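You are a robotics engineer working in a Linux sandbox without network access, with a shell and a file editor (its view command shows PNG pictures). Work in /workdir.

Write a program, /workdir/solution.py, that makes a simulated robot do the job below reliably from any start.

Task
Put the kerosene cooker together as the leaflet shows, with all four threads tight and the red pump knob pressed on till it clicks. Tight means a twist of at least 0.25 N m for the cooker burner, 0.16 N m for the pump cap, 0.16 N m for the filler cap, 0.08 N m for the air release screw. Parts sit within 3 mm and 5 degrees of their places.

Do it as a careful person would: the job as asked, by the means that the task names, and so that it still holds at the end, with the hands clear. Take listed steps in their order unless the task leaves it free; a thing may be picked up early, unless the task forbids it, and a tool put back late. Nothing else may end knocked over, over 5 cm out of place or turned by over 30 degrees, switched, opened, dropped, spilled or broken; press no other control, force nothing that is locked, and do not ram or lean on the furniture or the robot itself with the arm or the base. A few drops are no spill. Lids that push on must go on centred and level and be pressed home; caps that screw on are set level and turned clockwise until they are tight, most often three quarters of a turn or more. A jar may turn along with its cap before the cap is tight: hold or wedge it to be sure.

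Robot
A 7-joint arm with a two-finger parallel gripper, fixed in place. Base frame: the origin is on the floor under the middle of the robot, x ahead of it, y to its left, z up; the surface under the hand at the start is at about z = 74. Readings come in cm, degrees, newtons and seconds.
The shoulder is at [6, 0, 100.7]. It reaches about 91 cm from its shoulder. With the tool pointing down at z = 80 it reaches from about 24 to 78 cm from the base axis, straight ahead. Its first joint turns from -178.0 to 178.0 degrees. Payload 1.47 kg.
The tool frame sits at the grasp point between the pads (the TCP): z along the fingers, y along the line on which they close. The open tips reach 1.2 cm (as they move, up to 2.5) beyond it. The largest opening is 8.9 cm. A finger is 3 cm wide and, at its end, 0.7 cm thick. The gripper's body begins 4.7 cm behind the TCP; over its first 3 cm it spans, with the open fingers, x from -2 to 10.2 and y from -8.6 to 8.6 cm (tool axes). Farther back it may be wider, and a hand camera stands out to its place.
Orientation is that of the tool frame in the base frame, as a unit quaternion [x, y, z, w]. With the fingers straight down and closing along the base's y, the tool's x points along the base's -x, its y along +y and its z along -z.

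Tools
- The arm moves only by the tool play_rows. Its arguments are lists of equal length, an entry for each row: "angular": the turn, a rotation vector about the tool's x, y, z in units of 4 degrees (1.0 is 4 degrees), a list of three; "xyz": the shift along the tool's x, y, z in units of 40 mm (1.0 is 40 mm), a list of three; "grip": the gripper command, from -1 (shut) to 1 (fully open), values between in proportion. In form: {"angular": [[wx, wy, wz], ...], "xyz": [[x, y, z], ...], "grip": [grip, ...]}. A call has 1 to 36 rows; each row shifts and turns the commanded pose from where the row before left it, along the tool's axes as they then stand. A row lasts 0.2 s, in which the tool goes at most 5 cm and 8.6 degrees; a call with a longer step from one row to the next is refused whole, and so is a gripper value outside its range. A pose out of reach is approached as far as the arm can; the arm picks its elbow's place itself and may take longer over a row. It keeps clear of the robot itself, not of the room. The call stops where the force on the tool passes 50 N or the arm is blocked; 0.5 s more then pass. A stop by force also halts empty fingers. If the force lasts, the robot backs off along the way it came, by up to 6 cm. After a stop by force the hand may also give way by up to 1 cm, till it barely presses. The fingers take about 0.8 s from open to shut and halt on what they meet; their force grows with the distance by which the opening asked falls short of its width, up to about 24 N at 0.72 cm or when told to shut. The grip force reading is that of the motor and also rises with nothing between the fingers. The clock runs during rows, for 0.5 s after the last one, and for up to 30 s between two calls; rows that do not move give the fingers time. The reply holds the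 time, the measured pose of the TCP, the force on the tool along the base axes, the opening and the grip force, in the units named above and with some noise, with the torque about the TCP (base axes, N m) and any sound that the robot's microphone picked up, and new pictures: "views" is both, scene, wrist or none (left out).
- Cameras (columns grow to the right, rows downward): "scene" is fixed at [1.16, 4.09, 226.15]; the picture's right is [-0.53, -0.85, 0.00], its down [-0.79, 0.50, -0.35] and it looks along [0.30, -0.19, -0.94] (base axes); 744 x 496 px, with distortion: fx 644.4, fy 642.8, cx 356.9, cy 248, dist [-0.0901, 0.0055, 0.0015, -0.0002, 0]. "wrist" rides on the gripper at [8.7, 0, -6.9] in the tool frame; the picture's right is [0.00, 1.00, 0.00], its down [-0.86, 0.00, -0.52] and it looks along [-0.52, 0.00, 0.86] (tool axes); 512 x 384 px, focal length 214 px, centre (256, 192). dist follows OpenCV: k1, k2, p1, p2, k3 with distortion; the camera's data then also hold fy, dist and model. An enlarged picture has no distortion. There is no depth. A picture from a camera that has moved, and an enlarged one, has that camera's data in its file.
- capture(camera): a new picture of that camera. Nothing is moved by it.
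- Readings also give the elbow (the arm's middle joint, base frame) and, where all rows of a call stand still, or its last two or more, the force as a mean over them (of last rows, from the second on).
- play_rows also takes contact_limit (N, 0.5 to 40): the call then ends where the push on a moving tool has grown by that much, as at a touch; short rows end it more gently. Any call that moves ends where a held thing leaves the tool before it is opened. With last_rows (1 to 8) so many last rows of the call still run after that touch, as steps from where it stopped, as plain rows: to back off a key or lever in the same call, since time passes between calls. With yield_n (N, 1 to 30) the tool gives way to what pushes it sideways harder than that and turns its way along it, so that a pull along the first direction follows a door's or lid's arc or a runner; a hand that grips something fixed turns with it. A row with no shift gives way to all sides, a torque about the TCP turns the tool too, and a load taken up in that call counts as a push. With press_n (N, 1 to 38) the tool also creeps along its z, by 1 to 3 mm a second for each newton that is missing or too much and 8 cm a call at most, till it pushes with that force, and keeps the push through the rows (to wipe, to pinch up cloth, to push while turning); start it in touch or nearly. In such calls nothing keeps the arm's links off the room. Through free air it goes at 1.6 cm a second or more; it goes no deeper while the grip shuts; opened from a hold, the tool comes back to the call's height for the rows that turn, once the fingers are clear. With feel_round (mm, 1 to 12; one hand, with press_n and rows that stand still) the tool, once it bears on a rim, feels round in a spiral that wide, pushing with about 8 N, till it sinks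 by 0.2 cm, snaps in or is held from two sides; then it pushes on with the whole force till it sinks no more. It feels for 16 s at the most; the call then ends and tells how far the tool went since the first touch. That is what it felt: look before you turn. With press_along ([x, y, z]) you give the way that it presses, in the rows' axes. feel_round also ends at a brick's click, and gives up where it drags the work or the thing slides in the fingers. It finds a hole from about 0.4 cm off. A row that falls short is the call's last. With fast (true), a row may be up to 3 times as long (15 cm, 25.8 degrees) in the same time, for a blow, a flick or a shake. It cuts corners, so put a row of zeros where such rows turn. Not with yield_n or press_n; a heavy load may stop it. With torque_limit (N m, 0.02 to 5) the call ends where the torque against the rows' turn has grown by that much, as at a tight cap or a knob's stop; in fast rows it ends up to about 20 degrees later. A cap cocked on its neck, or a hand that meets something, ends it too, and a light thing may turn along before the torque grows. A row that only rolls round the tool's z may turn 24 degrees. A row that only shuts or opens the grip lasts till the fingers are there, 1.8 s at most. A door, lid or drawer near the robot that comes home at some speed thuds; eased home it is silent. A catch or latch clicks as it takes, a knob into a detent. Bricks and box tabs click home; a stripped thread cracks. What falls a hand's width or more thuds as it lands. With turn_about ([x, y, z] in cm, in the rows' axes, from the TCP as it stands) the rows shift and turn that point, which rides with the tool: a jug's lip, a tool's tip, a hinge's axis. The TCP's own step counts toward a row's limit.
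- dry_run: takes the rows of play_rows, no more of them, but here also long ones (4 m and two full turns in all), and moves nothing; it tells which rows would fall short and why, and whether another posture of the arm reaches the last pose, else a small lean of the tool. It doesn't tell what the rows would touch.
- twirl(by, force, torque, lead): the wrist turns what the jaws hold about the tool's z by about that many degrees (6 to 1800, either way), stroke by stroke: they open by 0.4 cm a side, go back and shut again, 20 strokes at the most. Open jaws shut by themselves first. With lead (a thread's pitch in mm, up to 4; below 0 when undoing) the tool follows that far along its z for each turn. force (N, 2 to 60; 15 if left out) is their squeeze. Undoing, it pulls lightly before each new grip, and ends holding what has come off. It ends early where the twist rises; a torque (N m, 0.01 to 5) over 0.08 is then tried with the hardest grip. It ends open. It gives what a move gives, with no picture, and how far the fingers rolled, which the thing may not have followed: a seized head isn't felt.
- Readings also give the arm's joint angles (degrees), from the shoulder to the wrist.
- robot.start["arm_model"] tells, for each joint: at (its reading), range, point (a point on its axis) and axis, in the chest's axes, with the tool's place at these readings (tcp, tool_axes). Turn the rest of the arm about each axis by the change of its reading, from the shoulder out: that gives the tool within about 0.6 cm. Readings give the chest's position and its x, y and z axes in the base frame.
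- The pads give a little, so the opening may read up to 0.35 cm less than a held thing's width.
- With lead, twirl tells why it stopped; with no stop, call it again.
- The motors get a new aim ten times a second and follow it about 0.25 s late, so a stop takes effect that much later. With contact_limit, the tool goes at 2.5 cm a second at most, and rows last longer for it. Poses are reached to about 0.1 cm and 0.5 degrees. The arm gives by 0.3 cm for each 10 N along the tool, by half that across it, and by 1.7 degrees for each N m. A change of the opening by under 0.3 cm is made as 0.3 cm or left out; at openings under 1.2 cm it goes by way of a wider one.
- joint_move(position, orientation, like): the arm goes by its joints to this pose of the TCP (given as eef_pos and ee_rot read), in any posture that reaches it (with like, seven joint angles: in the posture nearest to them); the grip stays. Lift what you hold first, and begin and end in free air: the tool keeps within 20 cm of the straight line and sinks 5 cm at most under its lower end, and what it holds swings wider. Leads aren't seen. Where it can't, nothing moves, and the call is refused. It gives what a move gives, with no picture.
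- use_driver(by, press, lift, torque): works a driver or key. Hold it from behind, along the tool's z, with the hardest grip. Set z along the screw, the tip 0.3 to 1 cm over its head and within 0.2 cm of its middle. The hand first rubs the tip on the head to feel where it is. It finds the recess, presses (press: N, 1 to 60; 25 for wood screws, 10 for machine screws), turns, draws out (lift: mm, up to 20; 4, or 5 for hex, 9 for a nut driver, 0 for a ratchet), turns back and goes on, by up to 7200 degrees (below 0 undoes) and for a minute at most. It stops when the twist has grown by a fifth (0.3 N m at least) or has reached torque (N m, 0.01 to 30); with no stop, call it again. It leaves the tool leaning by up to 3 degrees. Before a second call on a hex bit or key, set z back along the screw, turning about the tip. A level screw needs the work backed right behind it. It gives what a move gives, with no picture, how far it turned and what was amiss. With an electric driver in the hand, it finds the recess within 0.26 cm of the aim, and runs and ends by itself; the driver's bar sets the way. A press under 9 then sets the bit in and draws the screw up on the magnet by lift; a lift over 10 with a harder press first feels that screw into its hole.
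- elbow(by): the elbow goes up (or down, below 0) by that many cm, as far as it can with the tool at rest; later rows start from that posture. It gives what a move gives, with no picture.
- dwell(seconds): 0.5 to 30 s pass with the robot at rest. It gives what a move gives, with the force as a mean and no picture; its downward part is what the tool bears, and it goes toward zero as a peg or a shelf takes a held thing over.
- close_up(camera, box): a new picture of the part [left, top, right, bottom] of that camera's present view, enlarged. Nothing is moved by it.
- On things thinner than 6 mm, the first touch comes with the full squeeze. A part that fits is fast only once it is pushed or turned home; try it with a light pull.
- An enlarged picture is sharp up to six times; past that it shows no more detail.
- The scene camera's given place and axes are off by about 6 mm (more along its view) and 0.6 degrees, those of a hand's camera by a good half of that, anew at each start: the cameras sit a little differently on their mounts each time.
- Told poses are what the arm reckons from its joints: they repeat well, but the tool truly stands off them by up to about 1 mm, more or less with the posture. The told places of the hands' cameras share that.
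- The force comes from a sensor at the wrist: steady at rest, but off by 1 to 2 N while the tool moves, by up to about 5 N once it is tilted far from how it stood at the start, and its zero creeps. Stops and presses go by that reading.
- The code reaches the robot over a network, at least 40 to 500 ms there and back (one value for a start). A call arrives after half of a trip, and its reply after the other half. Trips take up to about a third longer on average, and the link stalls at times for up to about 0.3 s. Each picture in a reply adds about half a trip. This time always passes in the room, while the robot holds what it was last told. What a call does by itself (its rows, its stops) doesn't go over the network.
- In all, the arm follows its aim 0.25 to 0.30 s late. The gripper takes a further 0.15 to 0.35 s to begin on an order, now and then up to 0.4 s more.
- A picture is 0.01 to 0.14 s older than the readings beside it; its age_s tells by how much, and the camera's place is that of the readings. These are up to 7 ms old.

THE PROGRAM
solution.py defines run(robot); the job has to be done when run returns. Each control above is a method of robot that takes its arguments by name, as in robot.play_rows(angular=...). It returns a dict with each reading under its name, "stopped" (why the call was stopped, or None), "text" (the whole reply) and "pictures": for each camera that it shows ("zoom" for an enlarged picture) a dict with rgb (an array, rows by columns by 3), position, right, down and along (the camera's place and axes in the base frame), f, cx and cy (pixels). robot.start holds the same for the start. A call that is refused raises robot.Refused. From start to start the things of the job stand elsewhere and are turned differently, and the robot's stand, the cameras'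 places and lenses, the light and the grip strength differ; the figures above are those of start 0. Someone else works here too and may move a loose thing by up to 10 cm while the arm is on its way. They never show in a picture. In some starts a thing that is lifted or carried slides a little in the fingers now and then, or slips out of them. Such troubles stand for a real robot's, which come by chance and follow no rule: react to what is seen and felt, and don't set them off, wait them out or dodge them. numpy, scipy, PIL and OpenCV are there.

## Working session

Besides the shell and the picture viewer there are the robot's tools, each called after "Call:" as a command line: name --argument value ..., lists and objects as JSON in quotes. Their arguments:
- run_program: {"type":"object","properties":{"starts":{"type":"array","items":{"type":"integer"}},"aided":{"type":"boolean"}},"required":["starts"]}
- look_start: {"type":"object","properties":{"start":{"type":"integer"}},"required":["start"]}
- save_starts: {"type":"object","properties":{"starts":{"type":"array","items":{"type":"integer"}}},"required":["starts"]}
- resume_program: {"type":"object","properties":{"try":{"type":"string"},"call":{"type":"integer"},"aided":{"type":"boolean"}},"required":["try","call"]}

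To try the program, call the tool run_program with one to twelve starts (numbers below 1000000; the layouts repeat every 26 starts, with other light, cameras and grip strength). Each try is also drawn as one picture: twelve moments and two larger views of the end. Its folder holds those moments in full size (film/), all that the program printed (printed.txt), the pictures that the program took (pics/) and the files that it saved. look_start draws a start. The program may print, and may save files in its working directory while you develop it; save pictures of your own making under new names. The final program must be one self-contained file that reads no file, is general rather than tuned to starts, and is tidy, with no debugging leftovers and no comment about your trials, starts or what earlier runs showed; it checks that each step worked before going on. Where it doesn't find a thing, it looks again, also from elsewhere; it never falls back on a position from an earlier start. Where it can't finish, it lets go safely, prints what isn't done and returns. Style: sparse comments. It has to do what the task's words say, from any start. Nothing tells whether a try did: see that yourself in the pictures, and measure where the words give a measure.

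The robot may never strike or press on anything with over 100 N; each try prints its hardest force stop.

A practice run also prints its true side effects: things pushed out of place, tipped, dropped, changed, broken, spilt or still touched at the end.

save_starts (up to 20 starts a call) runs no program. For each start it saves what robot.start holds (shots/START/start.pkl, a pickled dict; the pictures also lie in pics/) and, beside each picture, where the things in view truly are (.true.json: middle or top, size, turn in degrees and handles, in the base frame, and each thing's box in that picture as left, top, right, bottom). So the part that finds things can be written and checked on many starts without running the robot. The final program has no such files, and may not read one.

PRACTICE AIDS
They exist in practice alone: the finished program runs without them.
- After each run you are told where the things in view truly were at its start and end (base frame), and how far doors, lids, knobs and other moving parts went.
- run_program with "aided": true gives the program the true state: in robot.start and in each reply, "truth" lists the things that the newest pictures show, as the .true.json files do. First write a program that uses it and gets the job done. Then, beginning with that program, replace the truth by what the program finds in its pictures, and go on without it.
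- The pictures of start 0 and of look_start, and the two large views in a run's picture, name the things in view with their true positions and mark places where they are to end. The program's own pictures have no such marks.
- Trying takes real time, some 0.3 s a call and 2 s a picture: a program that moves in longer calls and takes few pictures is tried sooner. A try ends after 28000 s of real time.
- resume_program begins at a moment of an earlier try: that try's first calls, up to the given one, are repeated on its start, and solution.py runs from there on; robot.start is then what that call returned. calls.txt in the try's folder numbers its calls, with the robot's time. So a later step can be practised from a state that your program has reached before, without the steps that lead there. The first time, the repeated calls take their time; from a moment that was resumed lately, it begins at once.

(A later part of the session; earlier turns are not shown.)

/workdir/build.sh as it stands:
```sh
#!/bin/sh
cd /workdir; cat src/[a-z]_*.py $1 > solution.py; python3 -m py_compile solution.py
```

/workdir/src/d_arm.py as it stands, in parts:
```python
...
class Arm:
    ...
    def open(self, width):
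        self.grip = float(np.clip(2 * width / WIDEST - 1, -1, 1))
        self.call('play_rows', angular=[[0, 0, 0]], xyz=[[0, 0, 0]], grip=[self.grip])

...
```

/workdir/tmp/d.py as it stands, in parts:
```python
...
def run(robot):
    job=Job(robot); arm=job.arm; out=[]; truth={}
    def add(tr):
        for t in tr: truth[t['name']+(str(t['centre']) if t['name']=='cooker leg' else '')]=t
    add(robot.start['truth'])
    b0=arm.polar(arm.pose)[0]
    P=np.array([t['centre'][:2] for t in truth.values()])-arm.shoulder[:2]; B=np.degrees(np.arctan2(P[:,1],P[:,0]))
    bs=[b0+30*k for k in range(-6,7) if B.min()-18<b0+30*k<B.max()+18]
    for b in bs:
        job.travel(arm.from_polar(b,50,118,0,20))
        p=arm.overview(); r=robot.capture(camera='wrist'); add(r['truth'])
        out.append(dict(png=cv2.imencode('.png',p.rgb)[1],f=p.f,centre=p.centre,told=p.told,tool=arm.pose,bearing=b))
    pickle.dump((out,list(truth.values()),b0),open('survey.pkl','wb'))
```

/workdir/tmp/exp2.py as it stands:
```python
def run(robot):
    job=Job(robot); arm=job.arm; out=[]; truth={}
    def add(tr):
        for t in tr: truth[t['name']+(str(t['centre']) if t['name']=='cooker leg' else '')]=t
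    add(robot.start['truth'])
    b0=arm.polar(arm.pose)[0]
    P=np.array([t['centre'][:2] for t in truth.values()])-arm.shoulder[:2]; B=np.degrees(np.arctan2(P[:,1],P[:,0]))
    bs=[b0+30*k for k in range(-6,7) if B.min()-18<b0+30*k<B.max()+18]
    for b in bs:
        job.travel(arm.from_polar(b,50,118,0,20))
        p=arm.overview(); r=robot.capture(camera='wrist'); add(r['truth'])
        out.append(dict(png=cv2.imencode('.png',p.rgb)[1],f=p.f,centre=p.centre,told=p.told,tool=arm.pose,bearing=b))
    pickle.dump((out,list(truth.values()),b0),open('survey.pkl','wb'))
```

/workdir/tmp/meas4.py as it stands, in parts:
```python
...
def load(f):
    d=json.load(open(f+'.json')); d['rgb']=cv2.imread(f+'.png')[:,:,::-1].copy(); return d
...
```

Call:
run_program --starts '[27,33]' --aided true

```text
start 27: the program ran to its end; ended at 26 s after 37 calls; force stops 0; side effects: none; picture: runs/010_start27/film.png
truly, at the start (base frame, cm): kerosene cooker body middle [68.4, -3.7, 80.1], turned -72.0 degrees; spirit cup middle [47.8, -4.6, 74.7], turned -156.0 degrees; inner burner cap middle [50.1, 17.2, 75.2], turned 4.0 degrees; outer burner cap middle [84.3, 25.6, 75.6], turned -160.0 degrees; wind ring middle [47.3, 42.5, 75.3], turned -120.0 degrees; cooker leg middle [61.7, 34.5, 81.6], turned -80.0 degrees; cooker leg middle [62.6, 29.2, 81.6], turned -80.0 degrees; cooker leg middle [63.5, 23.9, 81.6], turned -80.0 degrees; cooker leg middle [64.3, 18.7, 81.6], turned -80.0 degrees; pan support middle [68.3, -33.0, 75.0], turned -83.0 degrees; pump plunger middle [48.4, -29.2, 79.5], turned -102.0 degrees; cooker burner middle [47.3, 4.5, 76.9], turned -155.0 degrees; pump cap middle [49.6, -46.9, 74.7], turned 13.0 degrees; pump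 knob middle [48.2, -12.9, 75.0], turned -160.0 degrees; filler cap middle [70.9, -51.3, 74.8], turned 133.0 degrees; air release screw middle [46.7, -19.0, 74.7], turned -161.0 degrees
truly, at the end (base frame, cm): kerosene cooker body middle [68.4, -3.7, 80.1], turned -72.0 degrees; spirit cup middle [47.8, -4.6, 74.7], turned -156.0 degrees; inner burner cap middle [50.1, 17.2, 75.2], turned 4.0 degrees; outer burner cap middle [84.3, 25.6, 75.6], turned -160.0 degrees; wind ring middle [47.3, 42.5, 75.3], turned -120.0 degrees; cooker leg middle [61.7, 34.5, 81.6], turned -80.0 degrees; cooker leg middle [62.6, 29.2, 81.6], turned -80.0 degrees; cooker leg middle [63.5, 23.9, 81.6], turned -80.0 degrees; cooker leg middle [64.3, 18.7, 81.6], turned -80.0 degrees; pan support middle [68.3, -33.0, 75.0], turned -83.0 degrees; pump plunger middle [48.4, -29.2, 79.5], turned -102.0 degrees; cooker burner middle [47.3, 4.5, 76.9], turned -155.0 degrees; pump cap middle [49.6, -46.9, 74.7], turned 13.0 degrees; pump knob middle [48.2, -12.9, 75.0], turned -160.0 degrees; filler cap middle [70.9, -51.3, 74.8], turned 133.0 degrees; air release screw middle [46.7, -19.0, 74.7], turned -161.0 degrees

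start 33: the program ran to its end; ended at 24 s after 37 calls; force stops 0; side effects: none; picture: runs/010_start33/film.png
truly, at the start (base frame, cm): kerosene cooker body middle [48.1, 37.3, 80.1], turned -153.0 degrees; spirit cup middle [40.6, 76.7, 74.7], turned -152.0 degrees; inner burner cap middle [48.1, 65.1, 75.2], turned 15.0 degrees; outer burner cap middle [11.8, 55.0, 75.6], turned 84.0 degrees; wind ring middle [25.8, 45.5, 75.3], turned -19.0 degrees; cooker leg middle [20.4, 67.3, 81.6], turned -36.0 degrees; cooker leg middle [24.7, 64.2, 81.6], turned -36.0 degrees; cooker leg middle [29.1, 61.0, 81.6], turned -36.0 degrees; cooker leg middle [33.4, 57.9, 81.6], turned -36.0 degrees; pan support middle [84.9, 10.3, 75.0], turned -122.0 degrees; pump plunger middle [60.4, 11.5, 79.5], turned -54.0 degrees; cooker burner middle [8.2, 62.9, 76.9], turned -161.0 degrees; pump cap middle [69.2, 27.4, 74.7], turned -70.0 degrees; pump knob middle [69.9, 1.6, 75.0], turned -98.0 degrees; filler cap middle [53.9, 16.7, 74.8], turned 48.0 degrees; air release screw middle [61.8, 23.5, 74.7], turned -43.0 degrees
truly, at the end (base frame, cm): kerosene cooker body middle [48.1, 37.3, 80.1], turned -153.0 degrees; spirit cup middle [40.6, 76.7, 74.7], turned -152.0 degrees; inner burner cap middle [48.1, 65.1, 75.2], turned 15.0 degrees; outer burner cap middle [11.8, 55.0, 75.6], turned 84.0 degrees; wind ring middle [25.8, 45.5, 75.3], turned -19.0 degrees; cooker leg middle [20.4, 67.3, 81.6], turned -36.0 degrees; cooker leg middle [24.7, 64.2, 81.6], turned -36.0 degrees; cooker leg middle [29.1, 61.0, 81.6], turned -36.0 degrees; cooker leg middle [33.4, 57.9, 81.6], turned -36.0 degrees; pan support middle [84.9, 10.3, 75.0],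 turned -122.0 degrees; pump plunger middle [60.4, 11.5, 79.5], turned -54.0 degrees; cooker burner middle [8.2, 62.9, 76.9], turned -161.0 degrees; pump cap middle [69.2, 27.4, 74.7], turned -70.0 degrees; pump knob middle [69.9, 1.6, 75.0], turned -98.0 degrees; filler cap middle [53.9, 16.7, 74.8], turned 48.0 degrees; air release screw middle [61.8, 23.5, 74.7], turned -43.0 degrees
```

```bash
cd /workdir && python3 - <<'E'
import pickle,cv2,numpy as np
rows=[]
for r in('010_start27','010_start33'):
    o,t,b=pickle.load(open(f'runs/{r}/survey.pkl','rb')); print([(round(x['bearing']),x['f'],x['centre']) for x in o])
    rows.append(np.hstack([cv2.resize(cv2.imdecode(x['png'],1)[:,:,::-1],(480,540),interpolation=cv2.INTER_AREA) for x in o[:4]]))
cv2.imwrite('tmp/a.png',np.vstack(rows))
E
```

```text
[(-41, 684.2, array([511.5, 613.9])), (-11, 684.2, array([511.5, 613.9])), (19, 684.2, array([511.5, 613.9])), (49, 684.2, array([511.5, 613.9]))]
[(5, 684.2, array([511.5, 613.9])), (35, 684.2, array([511.5, 613.9])), (65, 684.2, array([511.5, 613.9])), (95, 684.2, array([511.5, 613.9]))]
```

View /workdir/tmp/a.png

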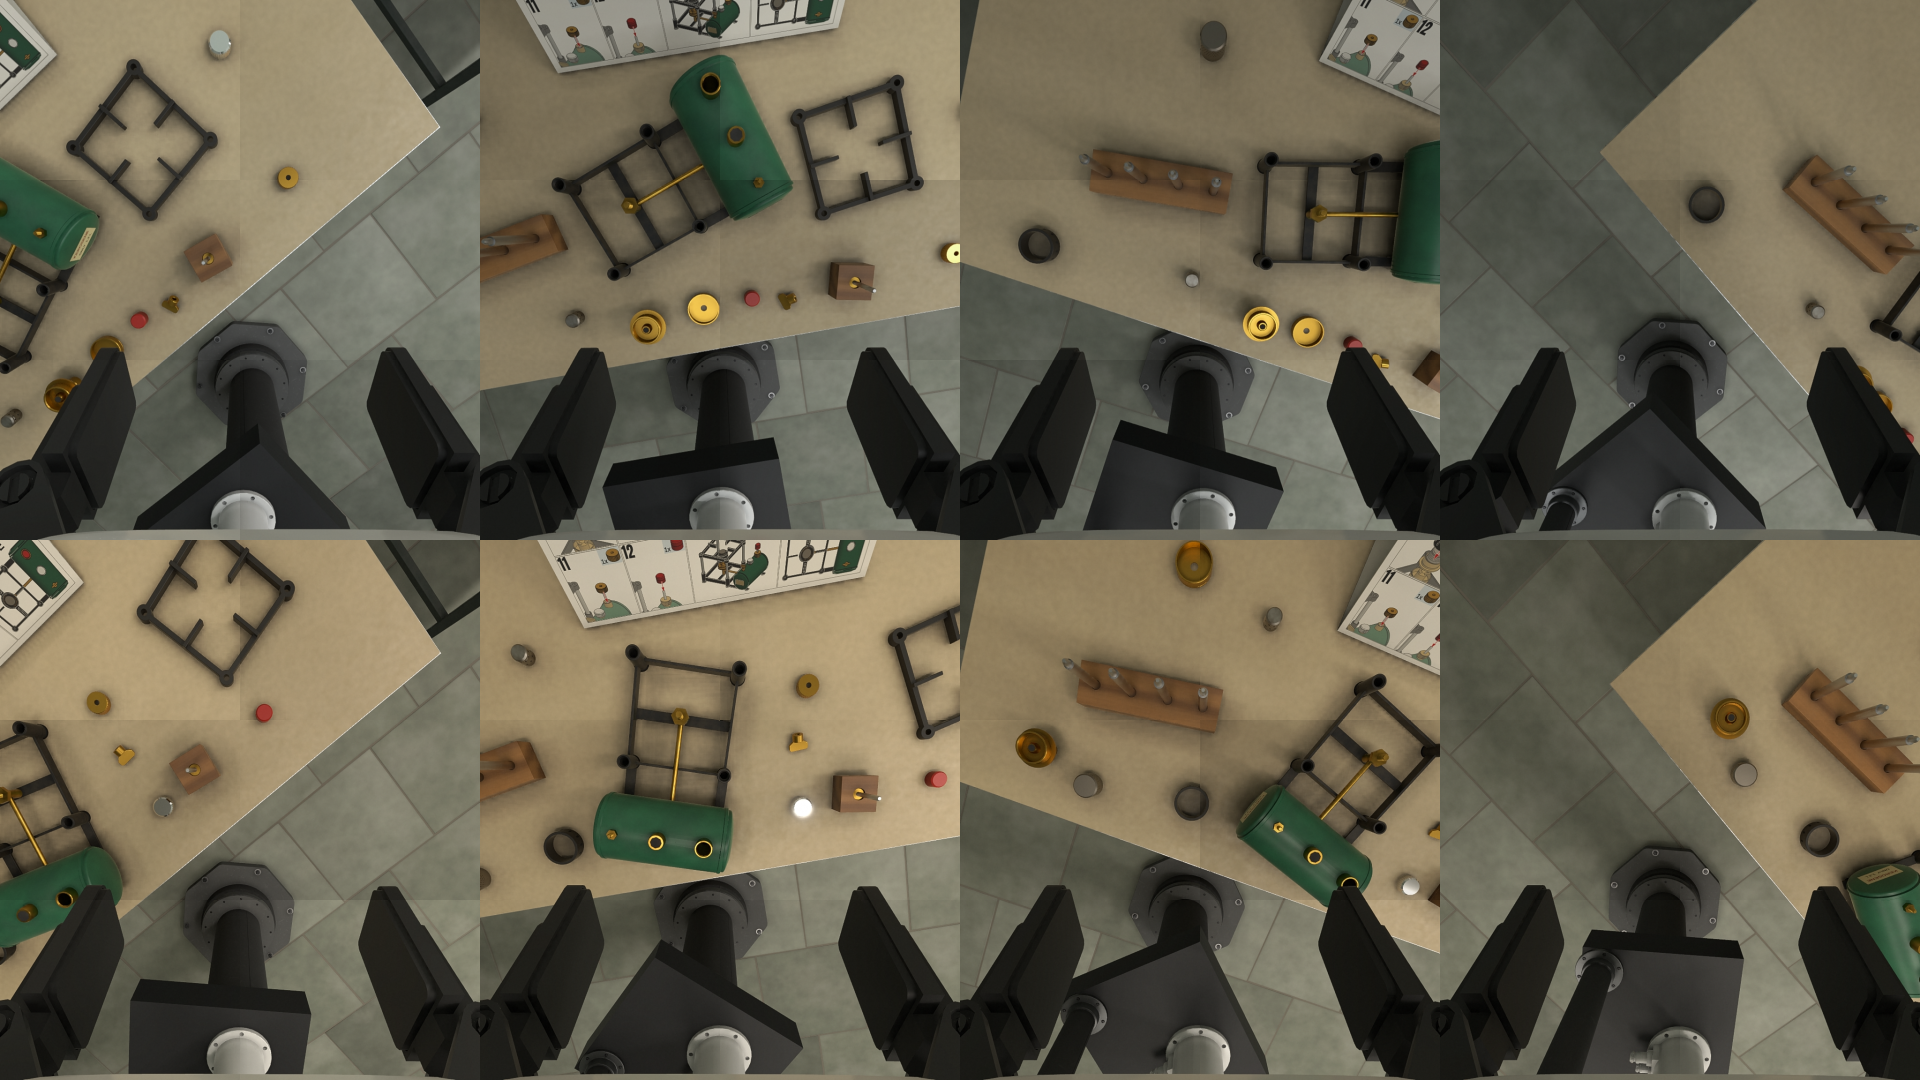

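```bash
cd /workdir && sed -i 's/arm.from_polar(b,50,118,0,20)/arm.from_polar(b,52,118,0,25)/' tmp/exp2.py && cat tmp/devlib.py tmp/exp2.py > tmp/d.py; ./build.sh tmp/d.py
```

```text
(no output)
```

Call:
run_program --starts '[26,32,39,45,47,50]' --aided true

```text
start 26: the program ran to its end; ended at 32 s after 37 calls; force stops 0; side effects: none; picture: runs/011_start26/film.png
truly, at the start (base frame, cm): kerosene cooker body middle [40.1, -34.7, 80.1], turned -46.0 degrees; spirit cup middle [58.6, -2.3, 74.7], turned 133.0 degrees; inner burner cap middle [56.5, 9.6, 75.2], turned 145.0 degrees; outer burner cap middle [88.5, -1.8, 75.6], turned 103.0 degrees; wind ring middle [76.3, 13.3, 75.3], turned 55.0 degrees; cooker leg middle [72.6, -3.7, 81.6], turned -116.0 degrees; cooker leg middle [70.3, -8.5, 81.6], turned -116.0 degrees; cooker leg middle [67.9, -13.3, 81.6], turned -116.0 degrees; cooker leg middle [65.6, -18.1, 81.6], turned -116.0 degrees; pan support middle [28.5, -66.9, 75.0], turned 156.0 degrees; pump plunger middle [15.8, -34.3, 79.5], turned -151.0 degrees; cooker burner middle [45.8, -17.9, 76.9], turned 29.0 degrees; pump cap middle [23.7, -41.8, 74.7], turned 23.0 degrees; pump knob middle [17.6, -50.4, 75.0], turned -27.0 degrees; filler cap middle [29.4, -18.5, 74.8], turned -126.0 degrees; air release screw middle [10.3, -50.8, 74.7], turned 44.0 degrees
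truly, at the end (base frame, cm): kerosene cooker body middle [40.1, -34.7, 80.1], turned -46.0 degrees; spirit cup middle [58.6, -2.3, 74.7], turned 133.0 degrees; inner burner cap middle [56.5, 9.6, 75.2], turned 145.0 degrees; outer burner cap middle [88.5, -1.8, 75.6], turned 103.0 degrees; wind ring middle [76.3, 13.3, 75.3], turned 55.0 degrees; cooker leg middle [72.6, -3.7, 81.6], turned -116.0 degrees; cooker leg middle [70.3, -8.5, 81.6], turned -116.0 degrees; cooker leg middle [67.9, -13.3, 81.6], turned -116.0 degrees; cooker leg middle [65.6, -18.1, 81.6], turned -116.0 degrees; pan support middle [28.5, -66.9, 75.0], turned 156.0 degrees; pump plunger middle [15.8, -34.3, 79.5], turned -151.0 degrees; cooker burner middle [45.8, -17.9, 76.9], turned 29.0 degrees; pump cap middle [23.7, -41.8, 74.7], turned 23.0 degrees; pump knob middle [17.6, -50.4, 75.0], turned -27.0 degrees; filler cap middle [29.4, -18.5, 74.8], turned -126.0 degrees; air release screw middle [10.3, -50.8, 74.7], turned 44.0 degrees

start 32: the program ran to its end; ended at 41 s after 46 calls; force stops 0; side effects: none; picture: runs/011_start32/film.png
truly, at the start (base frame, cm): kerosene cooker body middle [48.2, -8.2, 80.1], turned -78.0 degrees; spirit cup middle [30.6, -4.4, 74.7], turned -174.0 degrees; inner burner cap middle [60.7, 29.0, 75.2], turned 59.0 degrees; outer burner cap middle [61.2, 14.3, 75.6], turned 53.0 degrees; wind ring middle [39.6, 17.5, 75.3], turned 73.0 degrees; cooker leg middle [50.8, 32.2, 81.6], turned -98.0 degrees; cooker leg middle [50.0, 26.9, 81.6], turned -98.0 degrees; cooker leg middle [49.2, 21.6, 81.6], turned -98.0 degrees; cooker leg middle [48.4, 16.3, 81.6], turned -98.0 degrees; pan support middle [53.4, -48.8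, 75.0], turned 11.0 degrees; pump plunger middle [34.5, -38.4, 79.5], turned -85.0 degrees; cooker burner middle [39.8, 36.2, 76.9], turned -2.0 degrees; pump cap middle [30.1, -22.0, 74.7], turned 47.0 degrees; pump knob middle [43.7, -33.7, 75.0], turned 3.0 degrees; filler cap middle [33.8, -31.1, 74.8], turned -36.0 degrees; air release screw middle [29.5, -45.2, 74.7], turned -132.0 degrees
truly, at the end (base frame, cm): kerosene cooker body middle [48.2, -8.2, 80.1], turned -78.0 degrees; spirit cup middle [30.6, -4.4, 74.7], turned -174.0 degrees; inner burner cap middle [60.7, 29.0, 75.2], turned 59.0 degrees; outer burner cap middle [61.2, 14.3, 75.6], turned 53.0 degrees; wind ring middle [39.6, 17.5, 75.3], turned 73.0 degrees; cooker leg middle [50.8, 32.2, 81.6], turned -98.0 degrees; cooker leg middle [50.0, 26.9, 81.6], turned -98.0 degrees; cooker leg middle [49.2, 21.6, 81.6], turned -98.0 degrees; cooker leg middle [48.4, 16.3, 81.6], turned -98.0 degrees; pan support middle [53.4, -48.8, 75.0], turned 11.0 degrees; pump plunger middle [34.5, -38.4, 79.5], turned -85.0 degrees; cooker burner middle [39.8, 36.2, 76.9], turned -2.0 degrees; pump cap middle [30.1, -22.0, 74.7], turned 47.0 degrees; pump knob middle [43.7, -33.7, 75.0], turned 3.0 degrees; filler cap middle [33.8, -31.1, 74.8], turned -36.0 degrees; air release screw middle [29.5, -45.2, 74.7], turned -132.0 degrees

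start 39: the program ran to its end; ended at 43 s after 48 calls; force stops 0; side effects: none; picture: runs/011_start39/film.png
truly, at the start (base frame, cm): kerosene cooker body middle [41.4, -29.1, 80.1], turned -45.0 degrees; spirit cup middle [31.6, -9.1, 74.7], turned -136.0 degrees; inner burner cap middle [53.9, -14.1, 75.2], turned 17.0 degrees; outer burner cap middle [87.8, -3.6, 75.6], turned -106.0 degrees; wind ring middle [43.8, -5.0, 75.3], turned -172.0 degrees; cooker leg middle [73.1, -2.1, 81.6], turned -113.0 degrees; cooker leg middle [71.0, -7.0, 81.6], turned -113.0 degrees; cooker leg middle [68.8, -12.0, 81.6], turned -113.0 degrees; cooker leg middle [66.7, -16.8, 81.6], turned -113.0 degrees; pan support middle [18.8, -62.7, 75.0], turned -139.0 degrees; pump plunger middle [21.6, -38.0, 79.5], turned -159.0 degrees; cooker burner middle [60.5, 6.7, 76.9], turned -107.0 degrees; pump cap middle [16.5, -44.0, 74.7], turned 119.0 degrees; pump knob middle [11.9, -33.9, 75.0], turned 152.0 degrees; filler cap middle [5.0, -44.8, 74.8], turned -97.0 degrees; air release screw middle [27.4, -48.3, 74.7], turned -147.0 degrees
truly, at the end (base frame, cm): kerosene cooker body middle [41.4, -29.1, 80.1], turned -45.0 degrees; spirit cup middle [31.6, -9.1, 74.7], turned -136.0 degrees; inner burner cap middle [53.9, -14.1, 75.2], turned 17.0 degrees; outer burner cap middle [87.8, -3.6, 75.6], turned -106.0 degrees; wind ring middle [43.8, -5.0, 75.3], turned -172.0 degrees; cooker leg middle [73.1, -2.1, 81.6], turned -113.0 degrees; cooker leg middle [71.0, -7.0, 81.6], turned -113.0 degrees; cooker leg middle [68.8, -12.0, 81.6], turned -113.0 degrees; cooker leg middle [66.7, -16.8, 81.6], turned -113.0 degrees; pan support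 middle [18.8, -62.7, 75.0], turned -139.0 degrees; pump plunger middle [21.6, -38.0, 79.5], turned -159.0 degrees; cooker burner middle [60.5, 6.7, 76.9], turned -107.0 degrees; pump cap middle [16.5, -44.0, 74.7], turned 119.0 degrees; pump knob middle [11.9, -33.9, 75.0], turned 152.0 degrees; filler cap middle [5.0, -44.8, 74.8], turned -97.0 degrees; air release screw middle [27.4, -48.3, 74.7], turned -147.0 degrees

start 45: the program ran to its end; ended at 29 s after 46 calls; force stops 0; side effects: none; picture: runs/011_start45/film.png
truly, at the start (base frame, cm): kerosene cooker body middle [50.7, 6.5, 80.1], turned -104.0 degrees; spirit cup middle [37.0, 31.8, 74.7], turned 80.0 degrees; inner burner cap middle [36.8, 47.2, 75.2], turned 78.0 degrees; outer burner cap middle [30.8, 1.5, 75.6], turned -27.0 degrees; wind ring middle [32.4, 20.5, 75.3], turned -98.0 degrees; cooker leg middle [51.6, 47.0, 81.6], turned -88.0 degrees; cooker leg middle [51.8, 41.8, 81.6], turned -88.0 degrees; cooker leg middle [52.1, 36.4, 81.6], turned -88.0 degrees; cooker leg middle [52.3, 31.1, 81.6], turned -88.0 degrees; pan support middle [53.9, -34.8, 75.0], turned -6.0 degrees; pump plunger middle [34.1, -20.5, 79.5], turned -74.0 degrees; cooker burner middle [74.2, 33.8, 76.9], turned 32.0 degrees; pump cap middle [30.1, -9.2, 74.7], turned -132.0 degrees; pump knob middle [33.2, -36.1, 75.0], turned -66.0 degrees; filler cap middle [52.8, -18.0, 74.8], turned -8.0 degrees; air release screw middle [46.7, -19.1, 74.7], turned -137.0 degrees
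truly, at the end (base frame, cm): kerosene cooker body middle [50.7, 6.5, 80.1], turned -104.0 degrees; spirit cup middle [37.0, 31.8, 74.7], turned 80.0 degrees; inner burner cap middle [36.8, 47.2, 75.2], turned 78.0 degrees; outer burner cap middle [30.8, 1.5, 75.6], turned -27.0 degrees; wind ring middle [32.4, 20.5, 75.3], turned -98.0 degrees; cooker leg middle [51.6, 47.0, 81.6], turned -88.0 degrees; cooker leg middle [51.8, 41.8, 81.6], turned -88.0 degrees; cooker leg middle [52.1, 36.4, 81.6], turned -88.0 degrees; cooker leg middle [52.3, 31.1, 81.6], turned -88.0 degrees; pan support middle [53.9, -34.8, 75.0], turned -6.0 degrees; pump plunger middle [34.1, -20.5, 79.5], turned -74.0 degrees; cooker burner middle [74.2, 33.8, 76.9], turned 32.0 degrees; pump cap middle [30.1, -9.2, 74.7], turned -132.0 degrees; pump knob middle [33.2, -36.1, 75.0], turned -66.0 degrees; filler cap middle [52.8, -18.0, 74.8], turned -8.0 degrees; air release screw middle [46.7, -19.1, 74.7], turned -137.0 degrees

start 47: the program ran to its end; ended at 28 s after 37 calls; force stops 0; side effects: none; picture: runs/011_start47/film.png
truly, at the start (base frame, cm): kerosene cooker body middle [57.3, 8.9, 80.1], turned 3.0 degrees; spirit cup middle [52.1, 51.8, 74.7], turned -175.0 degrees; inner burner cap middle [72.1, 52.2, 75.2], turned -140.0 degrees; outer burner cap middle [40.5, 55.0, 75.6], turned 108.0 degrees; wind ring middle [51.0, 36.3, 75.3], turned -140.0 degrees; cooker leg middle [62.2, 43.9, 81.6], turned -83.0 degrees; cooker leg middle [62.8, 38.7, 81.6], turned -83.0 degrees; cooker leg middle [63.5, 33.3, 81.6], turned -83.0 degrees; cooker leg middle [64.1, 28.1, 81.6], turned -83.0 degrees; pan support middle [63.3, -14.1, 75.0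], turned -86.0 degrees; pump plunger middle [44.1, -19.9, 79.5], turned -116.0 degrees; cooker burner middle [52.1, 24.9, 76.9], turned 172.0 degrees; pump cap middle [54.8, -37.8, 74.7], turned 138.0 degrees; pump knob middle [47.6, -5.2, 75.0], turned -107.0 degrees; filler cap middle [66.3, -26.8, 74.8], turned -98.0 degrees; air release screw middle [40.7, -35.2, 74.7], turned 156.0 degrees
truly, at the end (base frame, cm): kerosene cooker body middle [57.3, 8.9, 80.1], turned 3.0 degrees; spirit cup middle [52.1, 51.8, 74.7], turned -175.0 degrees; inner burner cap middle [72.1, 52.2, 75.2], turned -140.0 degrees; outer burner cap middle [40.5, 55.0, 75.6], turned 108.0 degrees; wind ring middle [51.0, 36.3, 75.3], turned -140.0 degrees; cooker leg middle [62.2, 43.9, 81.6], turned -83.0 degrees; cooker leg middle [62.8, 38.7, 81.6], turned -83.0 degrees; cooker leg middle [63.5, 33.3, 81.6], turned -83.0 degrees; cooker leg middle [64.1, 28.1, 81.6], turned -83.0 degrees; pan support middle [63.3, -14.1, 75.0], turned -86.0 degrees; pump plunger middle [44.1, -19.9, 79.5], turned -116.0 degrees; cooker burner middle [52.1, 24.9, 76.9], turned 172.0 degrees; pump cap middle [54.8, -37.8, 74.7], turned 138.0 degrees; pump knob middle [47.6, -5.2, 75.0], turned -107.0 degrees; filler cap middle [66.3, -26.8, 74.8], turned -98.0 degrees; air release screw middle [40.7, -35.2, 74.7], turned 156.0 degrees

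start 50: the program ran to its end; ended at 28 s after 38 calls; force stops 0; side effects: none; picture: runs/011_start50/film.png
truly, at the start (base frame, cm): kerosene cooker body middle [55.8, 34.6, 80.1], turned 147.0 degrees; spirit cup middle [20.8, 38.4, 74.7], turned -152.0 degrees; inner burner cap middle [19.0, 77.0, 75.2], turned 67.0 degrees; outer burner cap middle [37.6, 60.0, 75.6], turned -28.0 degrees; wind ring middle [31.8, 65.6, 75.3], turned -81.0 degrees; cooker leg middle [20.5, 63.7, 81.6], turned -61.0 degrees; cooker leg middle [23.2, 59.1, 81.6], turned -61.0 degrees; cooker leg middle [25.8, 54.4, 81.6], turned -61.0 degrees; cooker leg middle [28.4, 49.7, 81.6], turned -61.0 degrees; pan support middle [81.1, 12.7, 75.0], turned 171.0 degrees; pump plunger middle [54.5, 4.5, 79.5], turned -27.0 degrees; cooker burner middle [8.2, 53.2, 76.9], turned 141.0 degrees; pump cap middle [34.7, 26.6, 74.7], turned -59.0 degrees; pump knob middle [41.8, 18.1, 75.0], turned -7.0 degrees; filler cap middle [67.2, 1.9, 74.8], turned -79.0 degrees; air release screw middle [62.4, -3.1, 74.7], turned 95.0 degrees
truly, at the end (base frame, cm): kerosene cooker body middle [55.8, 34.6, 80.1], turned 147.0 degrees; spirit cup middle [20.8, 38.4, 74.7], turned -152.0 degrees; inner burner cap middle [19.0, 77.0, 75.2], turned 67.0 degrees; outer burner cap middle [37.6, 60.0, 75.6], turned -28.0 degrees; wind ring middle [31.8, 65.6, 75.3], turned -81.0 degrees; cooker leg middle [20.5, 63.7, 81.6], turned -61.0 degrees; cooker leg middle [23.2, 59.1, 81.6], turned -61.0 degrees; cooker leg middle [25.8, 54.4, 81.6], turned -61.0 degrees; cooker leg middle [28.4, 49.7, 81.6], turned -61.0 degrees; pan support middle [81.1, 12.7, 75.0], turned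 171.0 degrees; pump plunger middle [54.5, 4.5, 79.5], turned -27.0 degrees; cooker burner middle [8.2, 53.2, 76.9], turned 141.0 degrees; pump cap middle [34.7, 26.6, 74.7], turned -59.0 degrees; pump knob middle [41.8, 18.1, 75.0], turned -7.0 degrees; filler cap middle [67.2, 1.9, 74.8], turned -79.0 degrees; air release screw middle [62.4, -3.1, 74.7], turned 95.0 degrees
```

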